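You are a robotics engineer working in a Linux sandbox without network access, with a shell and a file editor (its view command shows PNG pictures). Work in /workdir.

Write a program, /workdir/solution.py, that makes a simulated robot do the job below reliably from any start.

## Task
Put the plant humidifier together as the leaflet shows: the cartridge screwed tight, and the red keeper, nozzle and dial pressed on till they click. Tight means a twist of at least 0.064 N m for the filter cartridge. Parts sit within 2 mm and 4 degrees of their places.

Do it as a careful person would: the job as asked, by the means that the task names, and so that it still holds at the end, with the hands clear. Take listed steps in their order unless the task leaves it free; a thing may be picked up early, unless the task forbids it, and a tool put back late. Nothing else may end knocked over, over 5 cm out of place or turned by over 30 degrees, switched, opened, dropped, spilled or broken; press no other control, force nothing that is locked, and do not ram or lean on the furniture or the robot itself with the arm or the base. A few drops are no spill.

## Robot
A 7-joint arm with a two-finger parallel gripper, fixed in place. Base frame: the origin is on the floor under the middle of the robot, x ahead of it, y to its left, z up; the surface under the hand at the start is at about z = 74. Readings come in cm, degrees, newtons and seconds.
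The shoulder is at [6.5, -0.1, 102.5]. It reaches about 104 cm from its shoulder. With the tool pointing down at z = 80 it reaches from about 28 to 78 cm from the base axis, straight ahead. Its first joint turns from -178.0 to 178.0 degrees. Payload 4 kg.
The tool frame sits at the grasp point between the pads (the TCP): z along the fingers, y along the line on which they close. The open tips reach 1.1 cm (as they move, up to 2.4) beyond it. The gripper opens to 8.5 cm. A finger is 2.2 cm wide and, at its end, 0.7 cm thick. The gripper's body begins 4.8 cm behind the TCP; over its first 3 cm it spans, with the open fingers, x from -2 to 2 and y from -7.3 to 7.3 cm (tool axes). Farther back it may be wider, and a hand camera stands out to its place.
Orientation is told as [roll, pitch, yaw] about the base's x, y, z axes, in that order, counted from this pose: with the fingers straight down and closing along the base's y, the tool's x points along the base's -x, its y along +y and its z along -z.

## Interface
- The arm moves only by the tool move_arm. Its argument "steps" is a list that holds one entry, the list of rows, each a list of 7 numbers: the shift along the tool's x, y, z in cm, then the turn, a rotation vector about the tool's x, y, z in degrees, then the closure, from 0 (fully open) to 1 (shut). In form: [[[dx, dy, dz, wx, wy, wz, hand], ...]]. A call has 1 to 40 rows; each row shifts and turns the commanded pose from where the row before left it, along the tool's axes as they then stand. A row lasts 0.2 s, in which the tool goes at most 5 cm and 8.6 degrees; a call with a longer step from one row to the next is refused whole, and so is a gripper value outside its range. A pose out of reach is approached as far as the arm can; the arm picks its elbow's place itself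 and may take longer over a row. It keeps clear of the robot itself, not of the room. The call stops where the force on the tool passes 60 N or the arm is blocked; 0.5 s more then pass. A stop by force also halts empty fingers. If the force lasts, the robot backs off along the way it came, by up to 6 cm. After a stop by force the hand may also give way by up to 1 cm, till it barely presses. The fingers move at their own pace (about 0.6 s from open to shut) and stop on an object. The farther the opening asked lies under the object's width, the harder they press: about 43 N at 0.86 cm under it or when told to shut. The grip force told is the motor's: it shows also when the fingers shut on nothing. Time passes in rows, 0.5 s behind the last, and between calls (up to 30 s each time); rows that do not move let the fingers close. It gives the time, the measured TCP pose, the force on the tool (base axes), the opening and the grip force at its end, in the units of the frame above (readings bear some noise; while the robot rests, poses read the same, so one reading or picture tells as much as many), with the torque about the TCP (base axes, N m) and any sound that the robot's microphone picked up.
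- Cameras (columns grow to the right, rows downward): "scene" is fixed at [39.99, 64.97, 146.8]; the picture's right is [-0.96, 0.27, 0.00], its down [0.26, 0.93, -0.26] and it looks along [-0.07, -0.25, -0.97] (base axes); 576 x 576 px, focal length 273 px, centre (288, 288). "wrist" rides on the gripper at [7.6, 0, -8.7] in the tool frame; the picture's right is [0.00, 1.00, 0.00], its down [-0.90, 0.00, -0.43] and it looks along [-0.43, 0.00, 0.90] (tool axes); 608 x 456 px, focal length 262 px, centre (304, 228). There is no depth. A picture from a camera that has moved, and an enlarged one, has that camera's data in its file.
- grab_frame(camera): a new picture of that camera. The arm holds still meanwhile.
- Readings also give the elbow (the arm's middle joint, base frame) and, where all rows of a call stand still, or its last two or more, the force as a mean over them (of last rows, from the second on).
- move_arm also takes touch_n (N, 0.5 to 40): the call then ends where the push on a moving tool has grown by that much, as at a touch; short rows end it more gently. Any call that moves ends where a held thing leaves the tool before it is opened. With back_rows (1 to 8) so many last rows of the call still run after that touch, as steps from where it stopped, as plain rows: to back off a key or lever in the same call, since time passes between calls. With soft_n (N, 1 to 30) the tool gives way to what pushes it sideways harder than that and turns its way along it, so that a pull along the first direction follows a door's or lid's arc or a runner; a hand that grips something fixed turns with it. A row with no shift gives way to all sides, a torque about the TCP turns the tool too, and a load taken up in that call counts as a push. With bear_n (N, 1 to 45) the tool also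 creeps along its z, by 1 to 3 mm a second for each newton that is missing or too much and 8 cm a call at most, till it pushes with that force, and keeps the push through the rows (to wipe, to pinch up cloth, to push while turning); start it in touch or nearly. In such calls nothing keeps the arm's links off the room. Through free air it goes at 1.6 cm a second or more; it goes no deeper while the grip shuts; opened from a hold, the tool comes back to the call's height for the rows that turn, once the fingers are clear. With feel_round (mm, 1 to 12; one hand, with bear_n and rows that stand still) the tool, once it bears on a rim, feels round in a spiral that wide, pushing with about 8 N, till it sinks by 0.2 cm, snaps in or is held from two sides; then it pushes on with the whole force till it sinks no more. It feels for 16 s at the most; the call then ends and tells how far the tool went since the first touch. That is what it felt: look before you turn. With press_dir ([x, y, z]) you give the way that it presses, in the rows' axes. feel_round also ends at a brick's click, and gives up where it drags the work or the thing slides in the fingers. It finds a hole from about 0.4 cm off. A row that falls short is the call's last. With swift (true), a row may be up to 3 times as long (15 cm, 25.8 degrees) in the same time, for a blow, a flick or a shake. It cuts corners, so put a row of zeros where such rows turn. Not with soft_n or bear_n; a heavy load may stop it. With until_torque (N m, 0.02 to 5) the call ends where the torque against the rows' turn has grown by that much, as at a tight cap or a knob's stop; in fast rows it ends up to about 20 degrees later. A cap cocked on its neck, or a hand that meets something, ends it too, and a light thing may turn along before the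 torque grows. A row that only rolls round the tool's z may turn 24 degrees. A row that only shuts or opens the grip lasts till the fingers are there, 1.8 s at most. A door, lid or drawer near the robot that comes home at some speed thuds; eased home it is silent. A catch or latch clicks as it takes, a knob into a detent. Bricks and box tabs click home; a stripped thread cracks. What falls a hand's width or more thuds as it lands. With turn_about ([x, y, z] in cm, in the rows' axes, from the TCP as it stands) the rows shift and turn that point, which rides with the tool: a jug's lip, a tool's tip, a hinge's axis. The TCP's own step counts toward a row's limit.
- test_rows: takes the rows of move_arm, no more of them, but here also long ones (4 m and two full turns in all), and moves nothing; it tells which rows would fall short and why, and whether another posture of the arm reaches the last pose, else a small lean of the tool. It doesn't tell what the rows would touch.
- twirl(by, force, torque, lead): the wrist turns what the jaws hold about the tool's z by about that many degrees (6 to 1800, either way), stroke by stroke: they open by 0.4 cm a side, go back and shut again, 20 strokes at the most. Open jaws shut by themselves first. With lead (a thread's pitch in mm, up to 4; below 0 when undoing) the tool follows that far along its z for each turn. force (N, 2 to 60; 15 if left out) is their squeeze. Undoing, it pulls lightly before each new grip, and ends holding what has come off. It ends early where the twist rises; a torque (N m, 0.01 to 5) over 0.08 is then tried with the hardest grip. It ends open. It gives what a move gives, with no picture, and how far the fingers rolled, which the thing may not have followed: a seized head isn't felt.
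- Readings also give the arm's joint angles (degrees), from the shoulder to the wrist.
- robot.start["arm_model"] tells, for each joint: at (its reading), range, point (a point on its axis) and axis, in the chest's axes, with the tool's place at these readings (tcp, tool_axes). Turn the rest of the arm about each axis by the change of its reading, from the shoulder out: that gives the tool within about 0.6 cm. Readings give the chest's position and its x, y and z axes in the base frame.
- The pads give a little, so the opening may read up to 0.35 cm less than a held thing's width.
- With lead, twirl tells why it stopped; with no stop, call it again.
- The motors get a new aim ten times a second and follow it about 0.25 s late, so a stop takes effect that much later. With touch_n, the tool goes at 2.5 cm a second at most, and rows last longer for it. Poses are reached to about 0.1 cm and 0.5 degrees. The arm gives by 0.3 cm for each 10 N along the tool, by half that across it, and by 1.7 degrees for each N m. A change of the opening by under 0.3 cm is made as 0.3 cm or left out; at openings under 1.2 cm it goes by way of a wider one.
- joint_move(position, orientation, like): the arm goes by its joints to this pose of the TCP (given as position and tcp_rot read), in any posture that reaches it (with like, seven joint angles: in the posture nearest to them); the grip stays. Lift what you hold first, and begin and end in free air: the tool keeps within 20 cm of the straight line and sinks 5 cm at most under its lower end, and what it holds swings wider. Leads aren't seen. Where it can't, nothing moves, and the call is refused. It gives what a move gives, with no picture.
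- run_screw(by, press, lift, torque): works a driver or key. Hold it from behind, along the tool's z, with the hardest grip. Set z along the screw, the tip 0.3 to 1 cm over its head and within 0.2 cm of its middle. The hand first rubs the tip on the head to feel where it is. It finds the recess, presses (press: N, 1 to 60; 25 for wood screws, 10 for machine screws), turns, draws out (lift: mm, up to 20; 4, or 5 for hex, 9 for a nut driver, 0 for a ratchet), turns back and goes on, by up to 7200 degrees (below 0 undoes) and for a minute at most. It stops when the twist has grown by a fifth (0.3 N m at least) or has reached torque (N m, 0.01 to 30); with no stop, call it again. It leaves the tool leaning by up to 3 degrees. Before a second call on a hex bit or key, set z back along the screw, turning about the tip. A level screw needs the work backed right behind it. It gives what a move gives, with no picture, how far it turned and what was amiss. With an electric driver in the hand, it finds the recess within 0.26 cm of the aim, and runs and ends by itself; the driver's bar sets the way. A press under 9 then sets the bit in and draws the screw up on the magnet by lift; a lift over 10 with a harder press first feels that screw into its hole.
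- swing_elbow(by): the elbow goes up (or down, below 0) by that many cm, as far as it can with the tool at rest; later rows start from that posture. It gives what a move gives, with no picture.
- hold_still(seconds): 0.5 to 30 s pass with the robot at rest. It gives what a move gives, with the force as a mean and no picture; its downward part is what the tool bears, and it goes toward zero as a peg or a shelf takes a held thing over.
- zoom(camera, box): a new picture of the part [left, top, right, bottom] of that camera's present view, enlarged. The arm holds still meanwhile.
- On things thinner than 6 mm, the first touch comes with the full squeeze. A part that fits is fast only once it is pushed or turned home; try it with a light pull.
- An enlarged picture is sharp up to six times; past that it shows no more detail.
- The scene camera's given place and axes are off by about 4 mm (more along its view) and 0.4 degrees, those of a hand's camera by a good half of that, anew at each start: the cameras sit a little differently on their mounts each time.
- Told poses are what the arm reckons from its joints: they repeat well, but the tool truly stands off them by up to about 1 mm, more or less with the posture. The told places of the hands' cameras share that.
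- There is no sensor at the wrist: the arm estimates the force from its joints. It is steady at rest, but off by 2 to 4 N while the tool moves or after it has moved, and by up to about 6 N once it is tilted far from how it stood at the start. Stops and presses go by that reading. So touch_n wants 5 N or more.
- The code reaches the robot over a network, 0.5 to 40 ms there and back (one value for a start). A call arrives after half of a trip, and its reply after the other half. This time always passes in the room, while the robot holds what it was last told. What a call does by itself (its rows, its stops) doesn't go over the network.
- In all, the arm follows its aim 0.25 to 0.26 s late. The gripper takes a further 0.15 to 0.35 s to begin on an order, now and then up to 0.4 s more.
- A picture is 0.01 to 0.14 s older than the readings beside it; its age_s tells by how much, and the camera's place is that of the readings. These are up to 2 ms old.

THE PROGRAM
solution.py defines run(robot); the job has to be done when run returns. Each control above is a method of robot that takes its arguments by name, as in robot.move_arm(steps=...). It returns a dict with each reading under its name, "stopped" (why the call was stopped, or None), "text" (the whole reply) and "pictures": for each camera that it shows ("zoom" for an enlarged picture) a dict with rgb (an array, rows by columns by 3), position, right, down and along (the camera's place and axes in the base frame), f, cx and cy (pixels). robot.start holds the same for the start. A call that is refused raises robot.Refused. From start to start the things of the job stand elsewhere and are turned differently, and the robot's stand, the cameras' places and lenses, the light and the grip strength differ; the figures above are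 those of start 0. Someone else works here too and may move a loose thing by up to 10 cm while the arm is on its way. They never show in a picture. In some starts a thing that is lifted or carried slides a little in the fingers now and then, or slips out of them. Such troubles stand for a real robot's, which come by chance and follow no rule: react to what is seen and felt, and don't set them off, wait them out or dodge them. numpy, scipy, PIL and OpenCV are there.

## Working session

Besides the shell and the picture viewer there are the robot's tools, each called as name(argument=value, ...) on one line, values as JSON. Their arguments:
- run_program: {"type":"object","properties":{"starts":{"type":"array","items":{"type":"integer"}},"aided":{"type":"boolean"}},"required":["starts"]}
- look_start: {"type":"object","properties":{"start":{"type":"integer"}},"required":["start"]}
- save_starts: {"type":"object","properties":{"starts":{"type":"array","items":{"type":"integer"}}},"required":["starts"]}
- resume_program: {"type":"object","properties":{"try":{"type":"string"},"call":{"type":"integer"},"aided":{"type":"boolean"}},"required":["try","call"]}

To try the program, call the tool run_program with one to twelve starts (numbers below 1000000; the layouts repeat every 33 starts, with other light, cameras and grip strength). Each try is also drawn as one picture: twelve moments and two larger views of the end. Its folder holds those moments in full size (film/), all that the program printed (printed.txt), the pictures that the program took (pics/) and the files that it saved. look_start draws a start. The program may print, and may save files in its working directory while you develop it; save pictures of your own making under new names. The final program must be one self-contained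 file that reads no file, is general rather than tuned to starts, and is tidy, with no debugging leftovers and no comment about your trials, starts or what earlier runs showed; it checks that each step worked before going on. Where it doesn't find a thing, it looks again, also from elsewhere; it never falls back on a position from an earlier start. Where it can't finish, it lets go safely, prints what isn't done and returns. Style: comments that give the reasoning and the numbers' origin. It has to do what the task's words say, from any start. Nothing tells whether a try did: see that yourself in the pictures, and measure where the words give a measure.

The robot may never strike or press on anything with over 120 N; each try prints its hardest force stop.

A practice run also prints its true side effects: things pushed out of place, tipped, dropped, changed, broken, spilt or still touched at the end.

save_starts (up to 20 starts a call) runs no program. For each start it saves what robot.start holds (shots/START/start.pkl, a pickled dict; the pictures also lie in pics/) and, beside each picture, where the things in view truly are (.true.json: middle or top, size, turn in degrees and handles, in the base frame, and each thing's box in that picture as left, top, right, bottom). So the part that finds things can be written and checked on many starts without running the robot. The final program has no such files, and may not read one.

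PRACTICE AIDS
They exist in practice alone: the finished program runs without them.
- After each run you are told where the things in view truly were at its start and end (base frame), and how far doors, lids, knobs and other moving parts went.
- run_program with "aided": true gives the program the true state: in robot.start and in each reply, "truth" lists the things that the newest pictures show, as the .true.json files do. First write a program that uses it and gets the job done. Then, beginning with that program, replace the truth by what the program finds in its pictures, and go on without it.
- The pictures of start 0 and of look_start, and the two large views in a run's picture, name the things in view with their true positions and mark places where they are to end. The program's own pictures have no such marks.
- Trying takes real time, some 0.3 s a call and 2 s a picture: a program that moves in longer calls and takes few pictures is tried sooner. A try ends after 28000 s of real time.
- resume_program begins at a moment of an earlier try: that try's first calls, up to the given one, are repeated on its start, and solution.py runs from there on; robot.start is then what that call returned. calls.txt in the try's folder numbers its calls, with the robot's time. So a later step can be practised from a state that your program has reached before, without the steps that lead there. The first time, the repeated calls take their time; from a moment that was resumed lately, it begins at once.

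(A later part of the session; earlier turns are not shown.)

```bash
cd /workdir && wc -l src/*.py && cat dev/build.sh && cat src/00_header.py src/10_geometry.py src/20_parts.py
```

```text
    9 src/00_header.py
  228 src/10_geometry.py
  200 src/20_parts.py
  219 src/30_vision.py
  164 src/40_finding.py
  127 src/50_arm.py
  350 src/60_bench.py
  251 src/70_scout.py
  319 src/80_fitter.py
 1867 total
#!/bin/bash
# build.sh [experiment.py]  -> dev build;  build.sh final -> clean build
cd /workdir
if [ "$1" = final ]; then cat src/*.py | grep -v '#DEV' > solution.py; else cat src/*.py dev/devtools.py ${1:+dev/$1} > solution.py; fi
python3 dev/lint.py $1
"""Puts the plant humidifier together in the leaflet's order.

The parts are found by their colours in the wrist camera's pictures and then measured by
fitting their known outlines to enlarged pictures. The job goes in rounds: look over the
bench, plan the next move for the first part that is not done, make it, and check it. So
a part that was moved, or that slid or slipped out of the fingers, is simply met again
in the next round.
"""

import re
from collections import Counter, namedtuple
from contextlib import contextmanager, suppress
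from functools import cached_property, lru_cache
from itertools import product

import cv2
import numpy as np
from scipy import ndimage
from scipy.spatial.transform import Rotation

# --------------------------------------------------------------------------
# Poses and the arm's reach. Lengths are in cm, angles in degrees. A pose is
# (point, matrix whose columns are the axes), in the base frame.
# --------------------------------------------------------------------------

X, Y, Z = np.eye(3)
ROT_ZERO = np.diag([-1.0, 1.0, -1.0])    # the tool's axes where tcp_rot reads 0
SHOULDER = np.array([6.0, 0.0, 102.5])   # this and the lengths: from arm_model
UPPER_ARM, FOREARM, WRIST_TO_TCP = 42.1, 31.4, 31.0
STRETCH = 72.0                           # 1.5 short of straight, where the arm is singular


class Trouble(Exception):
    """Something did not work; the text says what."""


def norm(v):
    return np.linalg.norm(v, axis=-1)


def unit(v):
    return v / np.maximum(norm(v), 1e-9)[..., None]


def wrap(angle):
    return (angle + 180.0) % 360.0 - 180.0


def azimuth(v):
    return np.degrees(np.arctan2(v[1], v[0]))


def level(angle):
    """The horizontal unit vector with that azimuth."""
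    return np.array([np.cos(np.radians(angle)), np.sin(np.radians(angle)), 0.0])


def turn(vector):
    """The rotation matrix of a rotation vector in degrees."""
    return cv2.Rodrigues(np.radians(np.asarray(vector, float)))[0]


def turn_between(start, end):
    """The rotation vector that takes start to end, in start's own axes."""
    return Rotation.from_matrix(start.T @ end).as_rotvec(degrees=True)


def compose(outer, inner):
    return outer[0] + outer[1] @ inner[0], outer[1] @ inner[1]


def relative(outer, pose):
    """The pose in the frame of outer."""
    return (pose[0] - outer[0]) @ outer[1], outer[1].T @ pose[1]


def raised(pose, height):
    return pose[0] + height * Z, pose[1]


def angle_between(a, b):
    return np.degrees(np.arccos(np.clip(unit(a) @ unit(b), -1.0, 1.0)))


def axes_along(axis):
    """Some right-handed axes whose z is the given one."""
    x = unit(np.cross(Y if abs(axis[1]) < 0.9 else X, axis))
    return np.column_stack([x, np.cross(axis, x), axis])


def upright_or_flat(axes):
    """The axes, turned so that their z is exactly vertical or level."""
    z = axes[:, 2]
    rest = np.sign(z[2]) * Z if abs(z[2]) > 0.7 else unit(z * [1, 1, 0])
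    return turn(unit(np.cross(z, rest)) * angle_between(z, rest)) @ axes


def hand_axes(heading, tilt):
    """Tool axes with a level closing line and the camera's side towards heading.

    With a positive tilt the fingers point that way too and the camera rises.
    """
    return turn(Z * heading) @ np.diag([1.0, -1.0, -1.0]) @ turn(Y * tilt)


def heading_and_tilt(axes):
    heading = azimuth(axes[:, 1]) + 90.0
    return heading, np.degrees(np.arctan2(axes[:, 2] @ level(heading), -axes[2, 2]))


def outward(point):
    """The azimuth of a point as seen from the shoulder."""
    return azimuth(point - SHOULDER)


def posture(point, axes, slack=0.0):
    """Joint angles for a pose with the elbow on top, or None if it is out of reach.

    The wrist is kept bent one way: through straight it would flip, and wind its joints up.
    Goals keep a margin to all limits, and the ways to them may use a share of it as slack.
    """
    to_wrist = point - WRIST_TO_TCP * axes[:, 2] - SHOULDER
    span = norm(to_wrist)
    # Nearer than 27 the elbow meets its 145 degree limit; over the base, joint 1 spins.
    if not 28.0 - slack < span < STRETCH + 0.5 * slack or norm(to_wrist[:2]) < 17.0 - 2 * slack:
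        return None
    bend = 180.0 - np.degrees(np.arccos(
        (UPPER_ARM ** 2 + FOREARM ** 2 - span ** 2) / (2 * UPPER_ARM * FOREARM)))
    lean = angle_between(to_wrist, Z) - np.degrees(np.arccos(
        (UPPER_ARM ** 2 + span ** 2 - FOREARM ** 2) / (2 * UPPER_ARM * span)))
    swing = azimuth(to_wrist)
    wrist = (turn(Z * swing) @ turn(Y * (lean + bend))).T @ axes
    roll, pitch = azimuth(wrist[:, 2]), angle_between(wrist[:, 2], Z)
    spin = wrap(azimuth(((turn(Z * roll) @ turn(Y * pitch)).T @ wrist)[:, 0]) + 180.0)
    # The limits are 175, 117 and 175.
    if max(abs(roll) - 125.0, 20.0 - pitch, pitch - 108.0, abs(spin) - 150.0) > 7.0 * slack:
        return None
    return np.array([swing, lean, 0.0, bend, -roll, pitch, -spin])


def pose_of(joints):
    """The pose that has that posture."""
    swing, lean, _, bend, roll, pitch, spin = joints
    upper = turn(Z * swing) @ turn(Y * lean)
    fore = upper @ turn(Y * bend)
    axes = fore @ turn(-Z * roll) @ turn(Y * pitch) @ turn(Z * (180.0 - spin))
    return SHOULDER + (UPPER_ARM * upper + FOREARM * fore + WRIST_TO_TCP * axes)[:, 2], axes


def strain(joints):
    """A cost from 0 to about 1 for postures near a limit or a singularity."""
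    _, _, _, bend, roll, pitch, spin = np.abs(joints)
    return (max(0.0, abs(bend - 85.0) - 40.0) / 50.0 + max(0.0, abs(pitch - 65.0) - 30.0) / 50.0
            + max(0.0, roll - 45.0) / 150.0 + (spin / 200.0) ** 2)


def poses_along(start, end, step, step_angle):
    """Poses on the straight way after start up to end, no more than the given steps apart."""
    shift, twist = end[0] - start[0], turn_between(start[1], end[1])
    count = max(1, int(np.ceil(max(norm(shift) / step, norm(twist) / step_angle))))
    return [(start[0] + share * shift, start[1] @ turn(share * twist))
            for share in np.linspace(0.0, 1.0, count + 1)[1:]]


def swing_along(start, end, step, step_angle):
    """The same on the way on which all joints turn evenly, and so stay within their limits."""
    joints = posture(*start, 1.0), posture(*end, 1.0)
    probe = [pose_of(between) for between in np.linspace(*joints, 5)]
    count = max(len(poses_along(a, b, step / 4, step_angle / 4)) for a, b in zip(probe, probe[1:]))
    return [pose_of(between) for between in np.linspace(*joints, count + 1)[1:]]


def within_reach(pose):
    """The pose, shifted towards or from the shoulder as far as the arm needs; None if that fails."""
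    away = level(outward(pose[0]))
    for shift in sorted(np.arange(-30.0, 20.0, 0.5), key=abs):
        if posture(pose[0] + shift * away, pose[1], 1.0) is not None:
            return pose[0] + shift * away, pose[1]
    return None


# --------------------------------------------------------------------------
# The hand's shape, as balls (x, y, z, radius) in the tool frame. The figures
# are from the robot's description and from pictures of the hand.
# --------------------------------------------------------------------------

WIDEST = 8.5
CAMERA_AT = np.array([7.58, 0.0, -8.85])
CAMERA_PITCH = 25.5                      # so with this tilt the camera looks straight down
CAMERA_AXES = np.column_stack([Y, turn(-Y * CAMERA_PITCH) @ -X, turn(-Y * CAMERA_PITCH) @ Z])


def tip_reach(opening):
    """How far the tips stand beyond the TCP: they swing on links 5.7 long."""
    return 1.1 + 0.95 * (np.sqrt(5.68 ** 2 - (opening / 2 - 0.54) ** 2) - 4.3)


@lru_cache(maxsize=None)
def hand_balls(opening):
    inner, tip = opening / 2, tip_reach(opening)
    knuckle = (5.6 + 0.08 * opening, -6.5 - 0.29 * opening)
    bars = []    # (x, from (y, z), to (y, z), radius, number of balls)
    for x in (-0.77, -0.26, 0.26, 0.77):
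        bars.append((x, (inner + 0.33, tip - 0.33), (inner + 0.33, tip - 3.6), 0.35, 6))
    for x in (-1, 1):
        bars += [(0.4 * x, (inner + 0.9, tip - 1.1), (inner + 0.9, tip - 4.0), 0.45, 4),
                 (1.35 * x, (inner + 0.7, tip - 4.6), (1.3, -8.0), 0.65, 5),
                 (0.8 * x, (inner + 2.5, tip - 5.1), knuckle, 0.8, 6)]
    bars += [(0.0, (inner + 1.3, tip - 4.7), (inner + 2.0, tip - 5.0), 0.75, 2)]
    bars += [(0.0, (0.8, -6.4), (2.8, -8.3), 1.75, 3),         # palm
             (-4.4, (1.1, -9.0), (1.1, -11.4), 1.3, 3),        # box opposite the camera
             (6.3, (1.2, -15.6), (3.2, -15.6), 2.1, 2)]        # housing behind the camera
    half = np.array([[x, y, z, radius] for x, a, b, radius, count in bars
                     for y, z in np.linspace(a, b, count)])
    middle = [[8.1, 0, -9.9, 2.2], [5.0, 0, -12.0, 1.0], [0, 0, -13.0, 4.0]]    # camera, coupling
    middle += [[0, 0, z, 4.8] for z in (-17.0, -21.0, -26.0, -31.0)]            # wrist
    return np.vstack([half, half * [1, -1, 1, 1], middle])


def placed(balls, pose):
    return np.column_stack([pose[0] + balls[:, :3] @ pose[1].T, balls[:, 3]])


# --------------------------------------------------------------------------
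# Obstacles: each gives the distance from points to it, below 0 inside.
# --------------------------------------------------------------------------

def block(middle, half_sizes):
    def distance(points):
        excess = np.abs(points - middle) - half_sizes
        return norm(np.maximum(excess, 0.0)) + np.minimum(excess.max(axis=-1), 0.0)
    return distance


def clearance(balls, obstacles):
    return min((float(np.min(distance(balls[:, :3]) - balls[:, 3])) for distance in obstacles),
               default=np.inf)


# --------------------------------------------------------------------------
# The kit. Every part is turned about its own z, with z = 0 at its foot. The
# outlines (radius, height) were measured in pictures of the parts.
# --------------------------------------------------------------------------

def circle(radius, z, count):
    return np.array([radius * level(a) + z * Z for a in np.linspace(0, 360, int(count), False)])


class Solid:
    """A solid of revolution; marks are further circles that show on its surface."""

    CELL = 0.02

    def __init__(self, outline, marks=(), at=(0.0, 0.0, 0.0)):
        self.outline, self.at = np.array(outline, float), np.array(at, float)
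        self.circles = [c for c in (*outline, *marks) if c[0] > 0]
        self.radius, self.height = self.outline.max(axis=0)
        self.corner = np.array([-self.radius, self.outline[:, 1].min()]) - 1.0
        size = (np.array([self.radius, self.height]) + 1.0 - self.corner) / self.CELL
        filled = np.zeros(size[::-1].astype(int) + 1, np.uint8)
        for side in (1, -1):
            corners = np.rint((self.outline * [side, 1] - self.corner) / self.CELL)
            cv2.fillPoly(filled, [corners.astype(np.int32)], 1)
        self.field = self.CELL * (ndimage.distance_transform_edt(1 - filled)
                                  - ndimage.distance_transform_edt(filled))

    def distance(self, points):
        points = points - self.at
        cell = (np.stack([norm(points[..., :2]), points[..., 2]], -1) - self.corner) / self.CELL
        known = np.clip(cell, 0, np.array(self.field.shape[::-1]) - 1)
        index = np.rint(known).astype(int)
        return self.field[index[..., 1], index[..., 0]] + self.CELL * norm(cell - known)

    def filling(self, count):
        """Points in the material, from its outer half."""
        spread = np.random.default_rng(0).uniform([-1, -1, 0], 1, (100 * count, 3))
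        points = spread * [self.radius, self.radius, self.height]
        points = points[self.distance(self.at + points) < -0.12]
        radii = norm(points[:, :2])
        return self.at + points[radii > max(np.median(radii), radii.max() - 0.6)][:count]

    def edges(self, eye):
        """Points and tangents of the circles, and of the flanks as seen from the eye."""
        points = [p for r, z in self.circles for p in circle(r, z, 16 + 22 * np.sqrt(r) + 8 * r)]
        tangents = list(unit(np.cross(Z, points)))
        eye = eye - self.at
        for (r0, z0), (r1, z1) in zip(self.outline, self.outline[1:]):
            if z1 - z0 < 0.4:
                continue
            grazing = (r0 + (r1 - r0) / (z1 - z0) * (eye[2] - z0)) / max(norm(eye[:2]), 1e-6)
            if abs(grazing) >= 1:
                continue
            for side in (-1, 1):
                ray = level(azimuth(eye) + side * np.degrees(np.arccos(grazing)))
                ends = np.array([r0 * ray + z0 * Z, r1 * ray + z1 * Z])
                count = int(4 + 5 * (z1 - z0))
                points += list(np.linspace(*ends, count + 2)[1:-1])
                tangents += [unit(ends[1] - ends[0])] * count
        return np.array(points) + self.at, np.array(tangents)


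class Part:
    """A part's shape and what is known of it."""

    def __init__(self, name, colour, solids, waist, tips_at, boxes=()):
        self.name, self.colour, self.solids, self.boxes = name, colour, solids, boxes
        self.waist, self.tips_at = waist, tips_at    # gripped at this width, down to this height
        self.radius, self.height = solids[0].radius, solids[0].height
        self.core = solids[0].filling(80)
        self.halo = np.vstack([circle(self.radius + 0.7, share * self.height, 20)
                               for share in (0.0, 0.3, 0.7, 1.0)])
        self.balls = self.lining()
        self.pose = None         # None while it is lost or in the hand
        self.last_seen = None    # where to begin looking for it then
        self.tumbled = False     # it may lie any way up
        self.host, self.seated, self.done = None, False, False
        self.rise = 0.0          # its foot's height over the table in the end

    def goes_on(self, host, place, depth, entered, fastening, drop=0.0):
        self.host, self.place, self.rise = host, place, host.rise + place[2]
        self.depth, self.entered, self.fastening, self.drop = depth, entered, fastening, drop

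    def lining(self):
        """Balls that line the part's outside, in its own frame."""
        balls = []
        for solid in self.solids:
            size = min(0.5, solid.radius)
            low = solid.outline[:, 1].min()
            for z in np.linspace(low + size, solid.height - size, 2 + int(solid.height / 2.5)):
                ring = solid.at + circle(solid.radius - size, z, 4 + 4 * solid.radius)
                balls += [[*point, size] for point in ring]
        for middle, half_sizes in self.boxes:
            balls += [[*(middle + (half_sizes - 0.5) * signs), 0.5]
                      for signs in product((-1, 0, 1), repeat=3)]
        return np.array(balls)

    def obstacle(self, pose=None):
        foot, axes = pose or self.pose
        pieces = [solid.distance for solid in self.solids] + [block(*box) for box in self.boxes]
        return lambda points: np.min([piece((points - foot) @ axes) for piece in pieces], axis=0)

    def edges(self, pose, eye):
        """Edge points and tangents in the part's own frame."""
        found = [solid.edges((eye - pose[0]) @ pose[1]) for solid in self.solids]
        return np.vstack([f[0] for f in found]), np.vstack([f[1] for f in found])

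    def point(self, local):
        return self.pose[0] + self.pose[1] @ np.asarray(local, float)

    def centred(self, middle, axes):
        """The pose with those axes that has the part's middle there."""
        return middle - axes[:, 2] * self.height / 2, axes

    @property
    def seat(self):
        return self.host.point(self.place)

    @property
    def mouth(self):
        return self.seat + self.depth * Z

    @property
    def bottom(self):
        """The point of the surface under its middle."""
        return self.middle - Z * (self.radius if self.lying else self.height / 2)

    @property
    def middle(self):
        return self.point(Z * self.height / 2)

    @property
    def axis(self):
        return self.pose[1][:, 2]

    @property
    def lying(self):
        return abs(self.axis[2]) < 0.5


# Places in the base's frame, whose x points at the control box.
FLOOR, LEDGE, BOX_TOP = 3.4, 4.4, 2.7
POST = np.array([0.0, -3.2, 0.0])
STUD = np.array([0.0, 3.2, 0.0])
SPINDLE = np.array([8.9, 0.0, 0.0])
CONTROL_BOX = np.array([[8.2, 0.0, BOX_TOP / 2], [2.6, 2.6, BOX_TOP / 2]])    # middle, half sizes


def make_kit():
    """The parts by name, in the leaflet's order."""
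    base = Part("base", "white", [
        Solid([(0, 0), (6, 0), (6, 5.17), (5.92, 5.29), (5.72, 5.29), (5.54, 5.07), (5.54, LEDGE),
               (5, LEDGE), (5, FLOOR), (1.1, FLOOR), (1.1, 4.19), (0.94, 4.37), (0, 4.37)],
              marks=[(0.7, 4.38)]),
        Solid([(0, FLOOR), (0.3, FLOOR), (0.3, 5.2), (0.24, 5.2), (0.24, 5.9), (0.13, 6), (0, 6)],
              at=POST),
        Solid([(0, FLOOR), (0.41, FLOOR), (0.41, 4.19), (0.31, 4.36), (0, 4.36)], at=STUD),
        Solid([(0, BOX_TOP), (0.3, BOX_TOP), (0.3, 3.6), (0.2, 3.7), (0, 3.7)],
              marks=[(1.5, BOX_TOP), (1.64, BOX_TOP)], at=SPINDLE)], 2.2, 3.65, [CONTROL_BOX])
    ring = Part("float ring", "yellow", [Solid(
        [(0.5, 0), (1.1, 0), (1.1, 1.4), (0.5, 1.4), (0.38, 1.28), (0.38, 0.12)])], 2.2, 0.4)
    keeper = Part("keeper", "red", [Solid(
        [(0.35, 0), (0.7, 0), (0.7, 1.3), (0.6, 1.4), (0, 1.4), (0, 0.9), (0.25, 0.9),
         (0.25, 0.1)])], 1.4, 0.35)
    cartridge = Part("cartridge", "teal", [Solid(
        [(0.57, 0), (1.25, 0), (1.25, 1.35), (1.29, 1.35), (1.29, 3.08), (1.17, 3.2), (0, 3.2),
         (0, 1.1), (0.42, 1.1), (0.42, 0.15)])], 2.6, 2.15)
    tank = Part("tank", "blue", [Solid(
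        [(1.45, 2.6), (5.1, 2.6), (5.1, 0), (5.5, 0), (5.5, 10), (5.22, 10), (5.09, 9.85),
         (5.09, 3), (1.77, 3), (1.77, 10), (1.57, 10), (1.45, 9.85)])], 3.55, 7.8)
    pipe = Part("pipe", "grey", [Solid(
        [(0.97, 0), (1.38, 0), (1.38, 14.1), (1.25, 14.1), (1.25, 14.88), (1.14, 15),
         (0.97, 15)])], 2.76, 11.8)
    lid = Part("lid", "white", [Solid(
        [(1.48, 0.7), (4.8, 0.7), (4.8, 0), (5.05, 0), (5.05, 0.7), (5.5, 0.7), (5.5, 1.1),
         (2.1, 1.1), (2.1, 2.8), (1.48, 2.8)])], 4.2, 1.4)
    nozzle = Part("nozzle", "black", [Solid(
        [(1.4, 0), (1.7, 0), (1.7, 2), (1.15, 2.7), (0, 2.7), (0, 1), (1.27, 1),
         (1.27, 0.12)])], 3.4, 0.4)
    dial = Part("dial", "orange", [Solid(
        [(0.42, 0), (1.3, 0), (1.26, 1.68), (1.14, 1.8), (0, 1.8), (0, 1.1), (0.31, 1.1),
         (0.31, 0.1)])], 2.6, 0.4)

    # What each part goes on, where its foot ends up in that part's frame, how far above
    # that it first meets it, under what height it has surely gone in, and how it is
    # fastened. The fingers have no room between the base's boss and ledge, so the ring
    # slides down the last bit of its post by itself.
    ring.goes_on(base, POST + FLOOR * Z, 2.6, 1.3, "laid", drop=0.8)
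    keeper.goes_on(base, POST + 5.2 * Z, 0.8, 0.5, "pressed")
    cartridge.goes_on(base, STUD + FLOOR * Z, 1.0, 0.65, "screwed")
    tank.goes_on(base, LEDGE * Z, 0.9, 0.3, "laid")
    pipe.goes_on(tank, (FLOOR - LEDGE) * Z, 11.0, 0.4, "laid")
    lid.goes_on(pipe, 10.3 * Z, 4.0, 0.3, "laid")
    nozzle.goes_on(pipe, 14.1 * Z, 0.9, 0.75, "pressed")
    dial.goes_on(base, SPINDLE + 2.85 * Z, 0.85, 0.55, "pressed")
    cartridge.tumbled = True    # the leaflet's other parts stand; this one comes on its side
    return {part.name: part
            for part in (base, ring, keeper, cartridge, tank, pipe, lid, nozzle, dial)}
```

```bash
cd /workdir && cat src/30_vision.py
```

```text
# --------------------------------------------------------------------------
# Pictures, and fitting a part's edges to them
# --------------------------------------------------------------------------

def sample(image, pixels):
    """The image's values at pixel coordinates (a grid of them); 0 outside the image."""
    pixels = np.clip(pixels - 0.5, -9, 9999).astype(np.float32)
    return cv2.remap(image, pixels[..., 0], pixels[..., 1], cv2.INTER_LINEAR)


def hidden(points, eye, obstacles, depth=0.05):
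    """Which points lie behind an obstacle, found by stepping along their rays."""
    steps = np.concatenate([np.arange(0.1, 2.0, 0.1), np.arange(2.0, 18.0, 0.3)])
    steps = steps[steps < norm(points - eye).min()]
    probes = points[:, None] + unit(eye - points)[:, None] * steps[:, None]
    blocked = np.zeros(len(points), bool)
    for distance in obstacles:
        blocked |= (distance(probes) < -depth).any(axis=1)
    return blocked


class View:
    """A camera's pose and lens, with its picture and the hand's balls as they stood then."""

    def __init__(self, picture, camera, hand=None):
        self.rgb, self.f = picture.get("rgb"), picture["f"]
        self.centre = np.array([picture["cx"], picture["cy"]])
        self.camera, self.eye, self.hand = camera, camera[0], hand
        self.smooth, self.edginess = lru_cache()(self.smooth), lru_cache()(self.edginess)

    def project(self, points):
        local = (points - self.eye) @ self.camera[1]
        return self.centre + self.f * local[..., :2] / np.maximum(local[..., 2:], 1e-3)

    def rays(self, pixels):
        flat = (np.asarray(pixels, float) - self.centre) / self.f
        return np.concatenate([flat, np.ones_like(flat[..., :1])], -1) @ self.camera[1].T

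    def on_level(self, pixels, z):
        """Where the rays through the pixels meet the height z."""
        rays = self.rays(pixels)
        return self.eye + rays * (z - self.eye[2]) / np.minimum(rays[..., 2:], -1e-3)

    def scale(self, point):
        """Pixels per cm at that point."""
        return self.f / np.maximum((point - self.eye) @ self.camera[1][:, 2], 1.0)

    def framed(self, points, margin=4):
        pixels, size = self.project(points), np.array(self.rgb.shape[1::-1])
        return np.all((pixels > margin) & (pixels < size - margin), axis=-1)

    def behind_hand(self, points):
        rays, centres, radii = unit(points - self.eye), self.hand[:, :3] - self.eye, self.hand[:, 3]
        along = rays @ centres.T
        hit = (norm(centres) ** 2 - along ** 2 < radii ** 2) & (along > 0)
        hit &= (along < norm(points - self.eye)[:, None]) & (norm(centres) > radii + 0.5)
        return hit.any(axis=1)

    def shows(self, points, obstacles):
        """Which of the points are in plain sight."""
        seen = self.framed(points) & ~self.behind_hand(points)
        if seen.any():
            seen[seen] = ~hidden(points[seen], self.eye, obstacles)
        return seen

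    def smooth(self, blur):
        return cv2.GaussianBlur(self.rgb.astype(np.float32), (0, 0), blur)

    def edginess(self, pitch):
        """The products xx, xy and yy of the relative change over so many pixels."""
        image = self.smooth(0.7 * pitch)
        gain = (pitch / 8 / (image.mean(axis=2) + 25))[..., None]
        gx, gy = cv2.Sobel(image, -1, 1, 0) * gain, cv2.Sobel(image, -1, 0, 1) * gain
        return np.dstack([(gx * gx).sum(2), (gx * gy).sum(2), (gy * gy).sum(2)])

    def on_edges(self, points, tangents, pitch):
        """How well the points lie on edges that run their way; strong ones count as clear ones."""
        pixels = self.project(points)
        tx, ty = np.moveaxis(unit(self.project(points + 0.01 * tangents) - pixels), -1, 0)
        xx, xy, yy = np.moveaxis(sample(self.edginess(pitch), pixels), -1, 0)
        across = xx * ty * ty - 2 * xy * tx * ty + yy * tx * tx
        return (across ** 2 / (xx + yy + 1e-9) / (across + 0.04 ** 2)) ** 2

    @cached_property
    def grain(self):
        """The usual change from one pixel to the next where there is no edge."""
        return np.median(norm(np.diff(self.smooth(1.0)[::4], axis=1)))

    @cached_property
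    def tones(self):
        """Each pixel's log red/green, log blue/green and log brightness.

        Light and colour cast only add a constant to these.
        """
        red, green, blue = np.moveaxis(np.log(self.smooth(1.0) + 8), -1, 0)
        return np.dstack([red - green, blue - green, (red + green + blue) / 3])

    @cached_property
    def past_hand(self):
        """The pixels that the hand leaves free."""
        height, width = self.rgb.shape[:2]
        grid = np.stack(np.meshgrid(np.arange(2, width, 4), np.arange(2, height, 4)), -1)
        covered = self.behind_hand(self.eye + 50 * self.rays(grid.reshape(-1, 2)))
        covered = cv2.dilate(covered.reshape(grid.shape[:2]).astype(np.uint8), np.ones((3, 3)))
        return cv2.resize(covered, (width, height), interpolation=cv2.INTER_NEAREST) == 0


class Outline:
    """The edges of a part that a view should show, and their matches in the picture."""

    def __init__(self, view, part, pose, obstacles):
        self.view = view
        points, tangents = part.edges(pose, view.eye)
        world = pose[0] + points @ pose[1].T
        seen = view.shows(world, [part.obstacle(pose), *obstacles])
        self.points, self.tangents = points[seen], tangents[seen]
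        # The silhouette always shows; an edge between two faces does only in the right light.
        hull = cv2.convexHull(view.project(world).astype(np.float32))
        inside = [cv2.pointPolygonTest(hull, tuple(pixel), True) for pixel in self.pixels(pose)]
        self.outer = np.array(inside) < 0.02 * view.scale(pose[0])
        self.importance = np.where(self.outer, 3.0, 1.0)
        self.image = view.smooth(1.0)

    def pixels(self, pose):
        return self.view.project(pose[0] + self.points @ pose[1].T)

    def normals(self, pose):
        ahead = self.view.project(pose[0] + (self.points + 0.01 * self.tangents) @ pose[1].T)
        return unit(ahead - self.pixels(pose))[:, ::-1] * [1, -1]

    def search(self, pose, ways, span):
        """The pose, shifted by up to span along two ways, that lies best on the picture's edges."""
        scale = self.view.scale(pose[0] + pose[1] @ self.points.mean(axis=0))
        pitch = max(2, round(span * scale / 22))
        steps = np.arange(-span, span + 1e-6, pitch / scale)
        shifts = np.stack(np.meshgrid(steps, steps), -1).reshape(-1, 2) @ ways
        some = slice(None, None, 1 + len(self.points) // 250)
        points = pose[0] + self.points[some] @ pose[1].T + shifts[:, None]
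        score = self.view.on_edges(points, self.tangents[some] @ pose[1].T, pitch)
        return pose[0] + shifts[np.argmax(score @ self.importance[some])], pose[1]

    def match(self, pose, window):
        """For each point, find the edge across it within so many pixels."""
        offsets = np.arange(-window - 1.0, window + 1.1, 0.5)
        pixels, self.normal = self.pixels(pose), self.normals(pose)
        strips = sample(self.image, pixels[:, None] + offsets[:, None] * self.normal[:, None])
        slope = norm(strips[:, 2:] - strips[:, :-2])
        left, mid, right = slope[:, :-2], slope[:, 1:-1], slope[:, 2:]
        offsets = offsets[2:-2]
        # A clear edge changes the brightness by 2 % a pixel, and stands out of the grain.
        clear = np.hypot(0.02 * np.sqrt(self.importance) * (strips.mean(axis=(1, 2)) + 25),
                         2.5 * self.view.grain)[:, None]
        strength = np.where((mid >= left) & (mid > right), mid ** 2 / (mid ** 2 + clear ** 2), 0.0)
        nearest = np.argmax(strength * np.exp(-(offsets / window) ** 2), axis=1)
        best = np.arange(len(pixels)), nearest
        bend = np.minimum((left - 2 * mid + right)[best], -1e-9)
        offset = offsets[nearest] + np.clip(0.25 * (left - right)[best] / bend, -0.5, 0.5)
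        self.found, self.weight = pixels + offset[:, None] * self.normal, strength[best]

    def misses(self, pose):
        return np.sum((self.pixels(pose) - self.found) * self.normal, axis=1)

    def refine(self, pose, ways, pivot):
        """The pose, moved in the given ways (shift and turn), that lies on the picture's edges."""
        def moved(amounts):
            shift, spin = np.split(amounts @ ways, 2)
            return pivot + shift + turn(spin) @ (pose[0] - pivot), turn(spin) @ pose[1]

        amounts, prior = np.zeros(len(ways)), np.eye(len(ways))
        for window in (7.0, 7.0, 6.0, 5.0, 4.0, 3.0, 3.0, 2.5):
            self.match(moved(amounts), window)
            miss = self.misses(moved(amounts))
            slope = np.column_stack([self.misses(moved(amounts + 0.01 * way)) - miss
                                     for way in prior]) / 0.01
            # Neighbouring points err together, so some ten of them count as one reading.
            weight = 0.1 * self.weight / (1 + (2.5 * miss / window) ** 2) ** 2
            amounts -= np.linalg.solve(slope.T @ (weight[:, None] * slope) + prior,
                                       slope.T @ (weight * miss) + amounts)
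        return moved(amounts)

    def hits(self, pose):
        """For each point, how clear an edge lies on it, from 0 to 1.

        The picture is good to 1.5 pixels, and the outlines to 0.035 cm.
        """
        self.match(pose, 3.0)
        slack = np.maximum(1.5, 0.035 * self.view.scale(pose[0] + self.points @ pose[1].T))
        return self.weight * (np.abs(self.misses(pose)) < slack)


class Fit:
    """The pose near a guess at which a part's edges match a view.

    shifts and turns are the ways in which it may move, each as long as the move to be
    expected. The first two shifts are searched over the span before refining. support
    is the share of its edges that the picture shows; evidence weighs different guesses.
    """

    def __init__(self, view, part, guess, shifts, turns=(), span=0.0, obstacles=()):
        self.pose, self.support, self.evidence = guess, 0.0, -np.inf
        outline = Outline(view, part, guess, obstacles)
        if span and len(outline.points) >= 20:
            self.pose = outline.search(guess, unit(np.array(shifts[:2])), span)
            outline = Outline(view, part, self.pose, obstacles)
        if len(outline.points) < 20:
            return
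        ways = np.array([[*s, 0, 0, 0] for s in shifts] + [[0, 0, 0, *t] for t in turns], float)
        pivot = self.pose[0] + self.pose[1] @ outline.points.mean(axis=0)
        self.pose = outline.refine(self.pose, ways, pivot)
        hits = outline.hits(self.pose)
        self.support = float(np.average(hits, weights=outline.importance))
        # Each hit counts against what lies midway between chance and a right outline.
        self.evidence = float((hits - np.where(outline.outer, 0.5, 0.25)) @ outline.importance)


def likeliest(fits):
    return max(fits, key=lambda fit: fit.evidence)
```

```bash
cd /workdir && cat src/40_finding.py src/50_arm.py
```

```text
# --------------------------------------------------------------------------
# Finding things by their colours
# --------------------------------------------------------------------------

# The middle and spread of each colour's tones, less the table's, as the parts show them.
COLOURS = {"white": ((-0.06, 0.12, 0.15), (0.08, 0.075, 0.6)),
           "grey": ((-0.08, 0.16, -0.55), (0.12, 0.11, 0.4)),
           "black": ((-0.06, 0.14, -1.3), (0.22, 0.22, 0.75)),
           "yellow": ((0.07, -0.95, -0.3), (0.2, 0.55, 1.1)),
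           "red": ((0.85, 0.03, -0.55), (0.5, 0.25, 1.1)),
           "teal": ((-0.95, 0.16, -0.5), (0.47, 0.2, 1.0)),
           "blue": ((-0.48, 0.35, -0.5), (0.27, 0.19, 1.1)),
           "orange": ((0.47, -0.55, -0.3), (0.24, 0.32, 1.0)),
           "table": ((0.0, 0.0, -0.1), (0.06, 0.075, 0.7))}


def table_tone(view, known):
    """The table's tones in a wide view, or the known ones if it shows too little of it."""
    tones = view.tones[view.past_hand]
    if known is None:
        # The table is the warmest pale colour to fill 4 % of the view: wood is above 0.4.
        warmth = tones[:, 0] - tones[:, 1]
        pale = (np.abs(tones[:, 0] + 0.6 * tones[:, 1]) < 0.08) & (tones[:, 2] > 4.2)
        bands = [pale & (np.abs(warmth - w) < 0.02) for w in np.arange(0.36, 0.04, -0.02)]
        known = next((np.median(tones[b], axis=0) for b in bands if b.mean() > 0.04), None)
    for _ in range(3 if known is not None else 0):
        near = norm((tones - known) / [0.05, 0.05, 0.5]) < 1
        if near.mean() > 0.04:
            known = np.median(tones[near], axis=0)
    return known


def coloured(view, colour, tone):
    """An image that is 1 where the view shows the colour."""
    middle, spread = COLOURS[colour]
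    return ((norm((view.tones - tone - middle) / spread) < 1) & view.past_hand).astype(np.float32)


def showing(view, part, pose, tone, obstacles):
    """The shares of a part's body at which the view shows its colour, and bare table."""
    points = pose[0] + part.core @ pose[1].T
    seen, pixels = view.shows(points, obstacles), view.project(points[None])
    return [float(np.mean(seen * sample(coloured(view, colour, tone), pixels)))
            for colour in (part.colour, "table")]


def attitudes(part, step):
    """The ways a part may rest: its axes, and its middle's height over the surface."""
    ways = [(np.eye(3), part.height / 2)]
    if part.tumbled and part.radius < WIDEST / 2:
        ways.append((turn(180 * X), part.height / 2))
        ways += [(axes_along(level(a)), part.radius) for a in range(0, 360, step)]
    return ways


def sightings(view, part, tone, surface):
    """Likely poses of a part on a surface, best first: its colour inside, and not round it."""
    mask = coloured(view, part.colour, tone)

    def likeness(feet, axes, halo):
        inside, around = (sample(mask, view.project(feet[:, None] + points @ axes.T)).mean(axis=1)
                          for points in (part.core, halo))
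        return np.where(inside > 0.55, inside - around, 0.0)

    stride = max(1, int(min(part.radius, 2.0) * view.f / (view.eye[2] - surface) / 4))
    seeds = ndimage.maximum_filter(mask[::stride, ::stride], 5)    # its middle may be a hole
    pixels = np.argwhere(seeds)[:32000, ::-1] * stride + 0.5       # as many as remap takes
    rough = []
    for axes, height in attitudes(part, 15 if part.height > 5 else 45) if len(pixels) else []:
        middles = view.on_level(pixels, surface + height)
        score = likeness(part.centred(middles, axes)[0], axes, part.halo)
        rough += [(score[i], middles[i], axes) for i in np.flatnonzero(score > 0.25)]
    places = []
    for _, middle, axes in sorted(rough, key=lambda entry: -entry[0]):
        if all(norm(middle - other) > max(part.radius, part.height / 2) for other, _ in places):
            places.append((middle, axes))

    # Seen at a slant the part covers some of its halo; without that it is placed more sharply.
    steps = np.linspace(-1, 1, 21) * (0.5 + 0.15 * max(part.height, 2 * part.radius))
    shifts = np.array([[x, y, 0.0] for x in steps for y in steps])
    found = []
    for place in places[:12]:
        pose = part.centred(*place)
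        rim = cv2.convexHull(view.project(placed(part.balls, pose)[:, :3]).astype(np.float32))
        beyond = [-cv2.pointPolygonTest(rim, tuple(pixel), True) / view.scale(place[0])
                  for pixel in view.project(pose[0] + part.halo @ pose[1].T)]
        score = likeness(pose[0] + shifts, pose[1], part.halo[beyond >= np.percentile(beyond, 60)])
        found.append((score.max(), pose[0] + shifts[score >= score.max() - 0.02].mean(axis=0),
                      pose[1]))
    return [entry[1:] for entry in sorted(found, key=lambda entry: -entry[0]) if entry[0] > 0.55]


def box_heading(view, foot):
    """The base's axes from its control box's sides and printed ring; None if they do not show.

    The bowl is round, so a fit of the whole base would hardly feel a wrong heading.
    """
    ring = circle(1.57, BOX_TOP, 40)
    sides = [np.linspace([6.2, y, 2.4], [10.5, y, 2.4], 14) for y in (-2.6, 2.6)]
    options = np.array([turn(Z * a) for a in np.arange(0.0, 360.0, 0.75)])
    points, tangents = (np.vstack(pieces) @ options.transpose(0, 2, 1) for pieces in
                        ([SPINDLE + ring, *sides], [unit(np.cross(Z, ring)), *[X] * 28]))
    free = sample(view.past_hand.astype(np.float32), view.project(foot + points))
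    score = np.sum(free * view.on_edges(foot + points, tangents, 3), axis=1)
    return options[np.argmax(score)] if score.max() > 17 else None    # a quarter of the points


class Ground:
    """A map of the table: where it is bare, and what else stands on it."""

    CELL, REACH = 0.5, 120.0

    def __init__(self, views, parts, top):
        self.top = top
        steps = np.arange(-self.REACH, self.REACH, self.CELL)
        cells = np.stack([*np.meshgrid(steps, steps), np.full((len(steps),) * 2, top)], -1)
        bare, pale, dark = np.zeros((3, len(steps), len(steps)), bool)
        for view, tone in views:
            free = view.past_hand.astype(np.uint8)
            for part in parts:    # with 1.5 to spare for their shadows and the light they throw
                balls = placed(part.balls, part.pose)[:, :3]
                hull = cv2.convexHull(view.project(balls).astype(np.int32))
                cv2.fillConvexPoly(free, hull, 0)
                cv2.polylines(free, [hull], True, 0, int(4.0 * view.scale(part.middle)))
            pixels = view.project(cells)
            seen = sample(free.astype(np.float32), pixels) > 0.99
            table = sample(coloured(view, "table", tone), pixels) > 0.5
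            red, blue, light = np.moveaxis(sample(view.tones, pixels) - tone, -1, 0)
            other = seen & ~table & (red - blue < 0.1)    # floor and wood are warmer than the table
            bare |= seen & table
            pale |= other & (light > -0.35)
            dark |= other
        patches, _ = ndimage.label(ndimage.binary_opening(bare, iterations=2))
        largest = patches == 1 + np.argmax(np.bincount(patches.ravel(), minlength=2)[1:])
        table = np.zeros(bare.shape, np.uint8)
        if largest.any():
            cv2.fillConvexPoly(table, cv2.convexHull(np.argwhere(largest)[:, ::-1]), 1)
        # Dark things beyond the table's edge are on the floor; pale ones may be a leaflet.
        taken = ndimage.binary_opening(~bare & (pale | dark & (table > 0)), iterations=1)
        taken = ndimage.binary_fill_holes(taken)
        self.to_clutter = self.CELL * (ndimage.distance_transform_edt(~taken)
                                       - ndimage.distance_transform_edt(taken))
        self.to_border = self.CELL * ndimage.distance_transform_edt((table > 0) & ~taken)

    def lookup(self, field, points):
        cell = np.clip(np.rint((points[..., :2] + self.REACH) / self.CELL), 0, len(field) - 1)
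        return field[cell[..., 1].astype(int), cell[..., 0].astype(int)]

    def room(self, points):
        """How far the bare table reaches round the points."""
        return self.lookup(self.to_border, points)

    def distance(self, points):
        """The clutter as an obstacle.

        Pictures give no heights, so each patch is taken for the worst there is: a 5 cm
        wall, and behind it a leaflet that leans back by 33 degrees and is 27 cm high.
        """
        aside, height = self.lookup(self.to_clutter, points), points[..., 2] - self.top
        lean = np.radians(33)
        return np.maximum.reduce([aside, (height - 5) * np.sin(lean) + aside * np.cos(lean),
                                  height - 27])


# --------------------------------------------------------------------------
# The robot
# --------------------------------------------------------------------------

TOUCH = 7.0    # N; a touch that is sought. The reading is off by up to 4 while the arm moves.
BUMP = 11.0    # N; a touch that should not be


class Arm:
    """The robot's controls in terms of poses, with its latest readings."""

    def __init__(self, robot):
        self.robot = robot
        self.mount = (CAMERA_AT, CAMERA_AXES)    # the wrist camera in the tool frame
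        self.lens = {k: robot.start["pictures"]["wrist"][k] for k in ("f", "cx", "cy")}
        self.clicked = False
        self.note(robot.start)
        self.asked, self.unloaded = self.width, self.force

    def note(self, reply):
        self.reply, self.width = reply, reply["grip_width"]
        self.force = np.array(reply["ft_force"])
        axes = Rotation.from_euler("xyz", reply["tcp_rot"], degrees=True).as_matrix() @ ROT_ZERO
        self.pose = np.array(reply["position"]), axes
        self.clicked |= bool(re.search(r"heard:.*(snap|click)", reply["text"]))
        log_reply(reply)  #DEV

    def call(self, control, **arguments):
        """Run a control; gives the reason if it was stopped."""
        log_call(control, arguments)  #DEV
        try:
            self.note(getattr(self.robot, control)(**arguments))
        except self.robot.Refused as refusal:
            raise Trouble(f"{control} was refused: {refusal}") from refusal
        return self.reply["stopped"]

    def follow(self, poses, **options):
        """Move through the poses, one row each unless that is too long, and let the arm settle."""
        poses = [pose for a, b in zip([self.pose, *poses], poses) for pose in poses_along(a, b, 4.5, 8.0)]
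        closure = float(np.clip(1.0 - self.asked / WIDEST, 0.0, 1.0))
        rows = [[*map(float, relative(a, b)[0]), *map(float, turn_between(a[1], b[1])), closure]
                for a, b in zip([self.pose, *poses], poses)]
        stopped = None
        while rows and not stopped:
            stopped, rows = self.call("move_arm", steps=[rows[:40]], **options), rows[40:]
        self.call("hold_still", seconds=0.7)    # it creeps for about half a second
        return stopped

    def shift(self, by, step=1.0, **options):
        """Move straight, by so much a row."""
        end = self.pose[0] + by, self.pose[1]
        return self.follow(poses_along(self.pose, end, step, 1.0), **options)

    def trim(self, goal, within, lever=np.zeros(3)):
        """Steer onto a pose close by, judged at a point of the tool; joints stick by 0.1 cm."""
        for gain in (1.0, 1.0, 0.7, 0.7, 0.5):
            point, axes = self.pose[0] + self.pose[1] @ lever, self.pose[1]
            miss, twist = goal[0] + goal[1] @ lever - point, turn_between(axes, goal[1])
            if norm(miss * [1, 1, 0.5]) < within and norm(twist * [1, 1, 0.3]) < 0.5:
                break
            axes = axes @ turn(gain * twist * (norm(twist) > 0.3))
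            aim = point + gain * miss - axes @ lever, axes
            if self.follow(poses_along(self.pose, aim, 0.8, 3.0), touch_n=BUMP):
                break

    def tare(self):
        """Take the present force reading for none: it depends on the posture."""
        self.unloaded = self.force

    @property
    def load(self):
        """How hard the tool presses down."""
        return (self.force - self.unloaded)[2]

    def bear(self, load):
        """Move as far as the arm's springiness needs for it to press straight down that hard.

        The tool yields a little every way, and more about the shoulder and the elbow.
        """
        more = self.force - self.unloaded - load * Z
        levers = self.pose[0] - SHOULDER, self.pose[0] - self.reply["elbow"]
        self.shift(0.03 * more + 1e-5 * sum(np.cross(np.cross(r, more), r) for r in levers), 0.15)

    def unwind(self):
        """Roll the last joint back from its stop, the hand being in free air."""
        roll = self.reply["joint angles"][6] - np.clip(self.reply["joint angles"][6], -90, 90)
        if roll:
            self.follow([(self.pose[0], self.pose[1] @ turn(Z * roll))])

    def jaws(self, opening):
        opening = float(np.clip(opening, 0.0, WIDEST))
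        if abs(opening - self.asked) > 0.05:
            self.asked = opening
            self.follow([self.pose])

    def raise_elbow(self):
        """The elbow wanders sideways in long moves; the plans count on its being on top."""
        if abs(self.reply["joint angles"][2]) > 20.0:
            self.call("swing_elbow", by=30.0)
            self.call("hold_still", seconds=0.7)

    def view(self, picture, pose=None):
        pose = pose or self.pose
        return View(picture, compose(pose, self.mount), placed(hand_balls(self.width), pose))

    def snap(self):
        """The wrist camera's whole picture."""
        reply = self.robot.grab_frame(camera="wrist")
        note_truth(reply)  #DEV
        return self.view(reply["pictures"]["wrist"])

    def close_up(self, points, margin):
        """An enlarged wrist picture that shows the points with a margin in cm round them."""
        lens = self.view(self.lens)
        points = np.atleast_2d(points)[:, :3]
        pixels, size = lens.project(points), 2 * lens.centre
        need = np.ptp(pixels, axis=0) / 2 + margin * lens.scale(points.mean(axis=0))
        # Sharp up to six times; over 55 pixels a cm would show only the parts' flutes.
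        least = max(1 / 6, lens.scale(points.mean(axis=0)) / 55.0)
        half = size / 2 * min(1.0, max((2 * need / size).max(), least))
        middle = np.clip((pixels.min(axis=0) + pixels.max(axis=0)) / 2, half, size - half)
        box = [int(round(v)) for v in (*(middle - half), *(middle + half))]
        reply = self.robot.zoom(camera="wrist", box=box)
        note_truth(reply)  #DEV
        return self.view(reply["pictures"]["zoom"])
```

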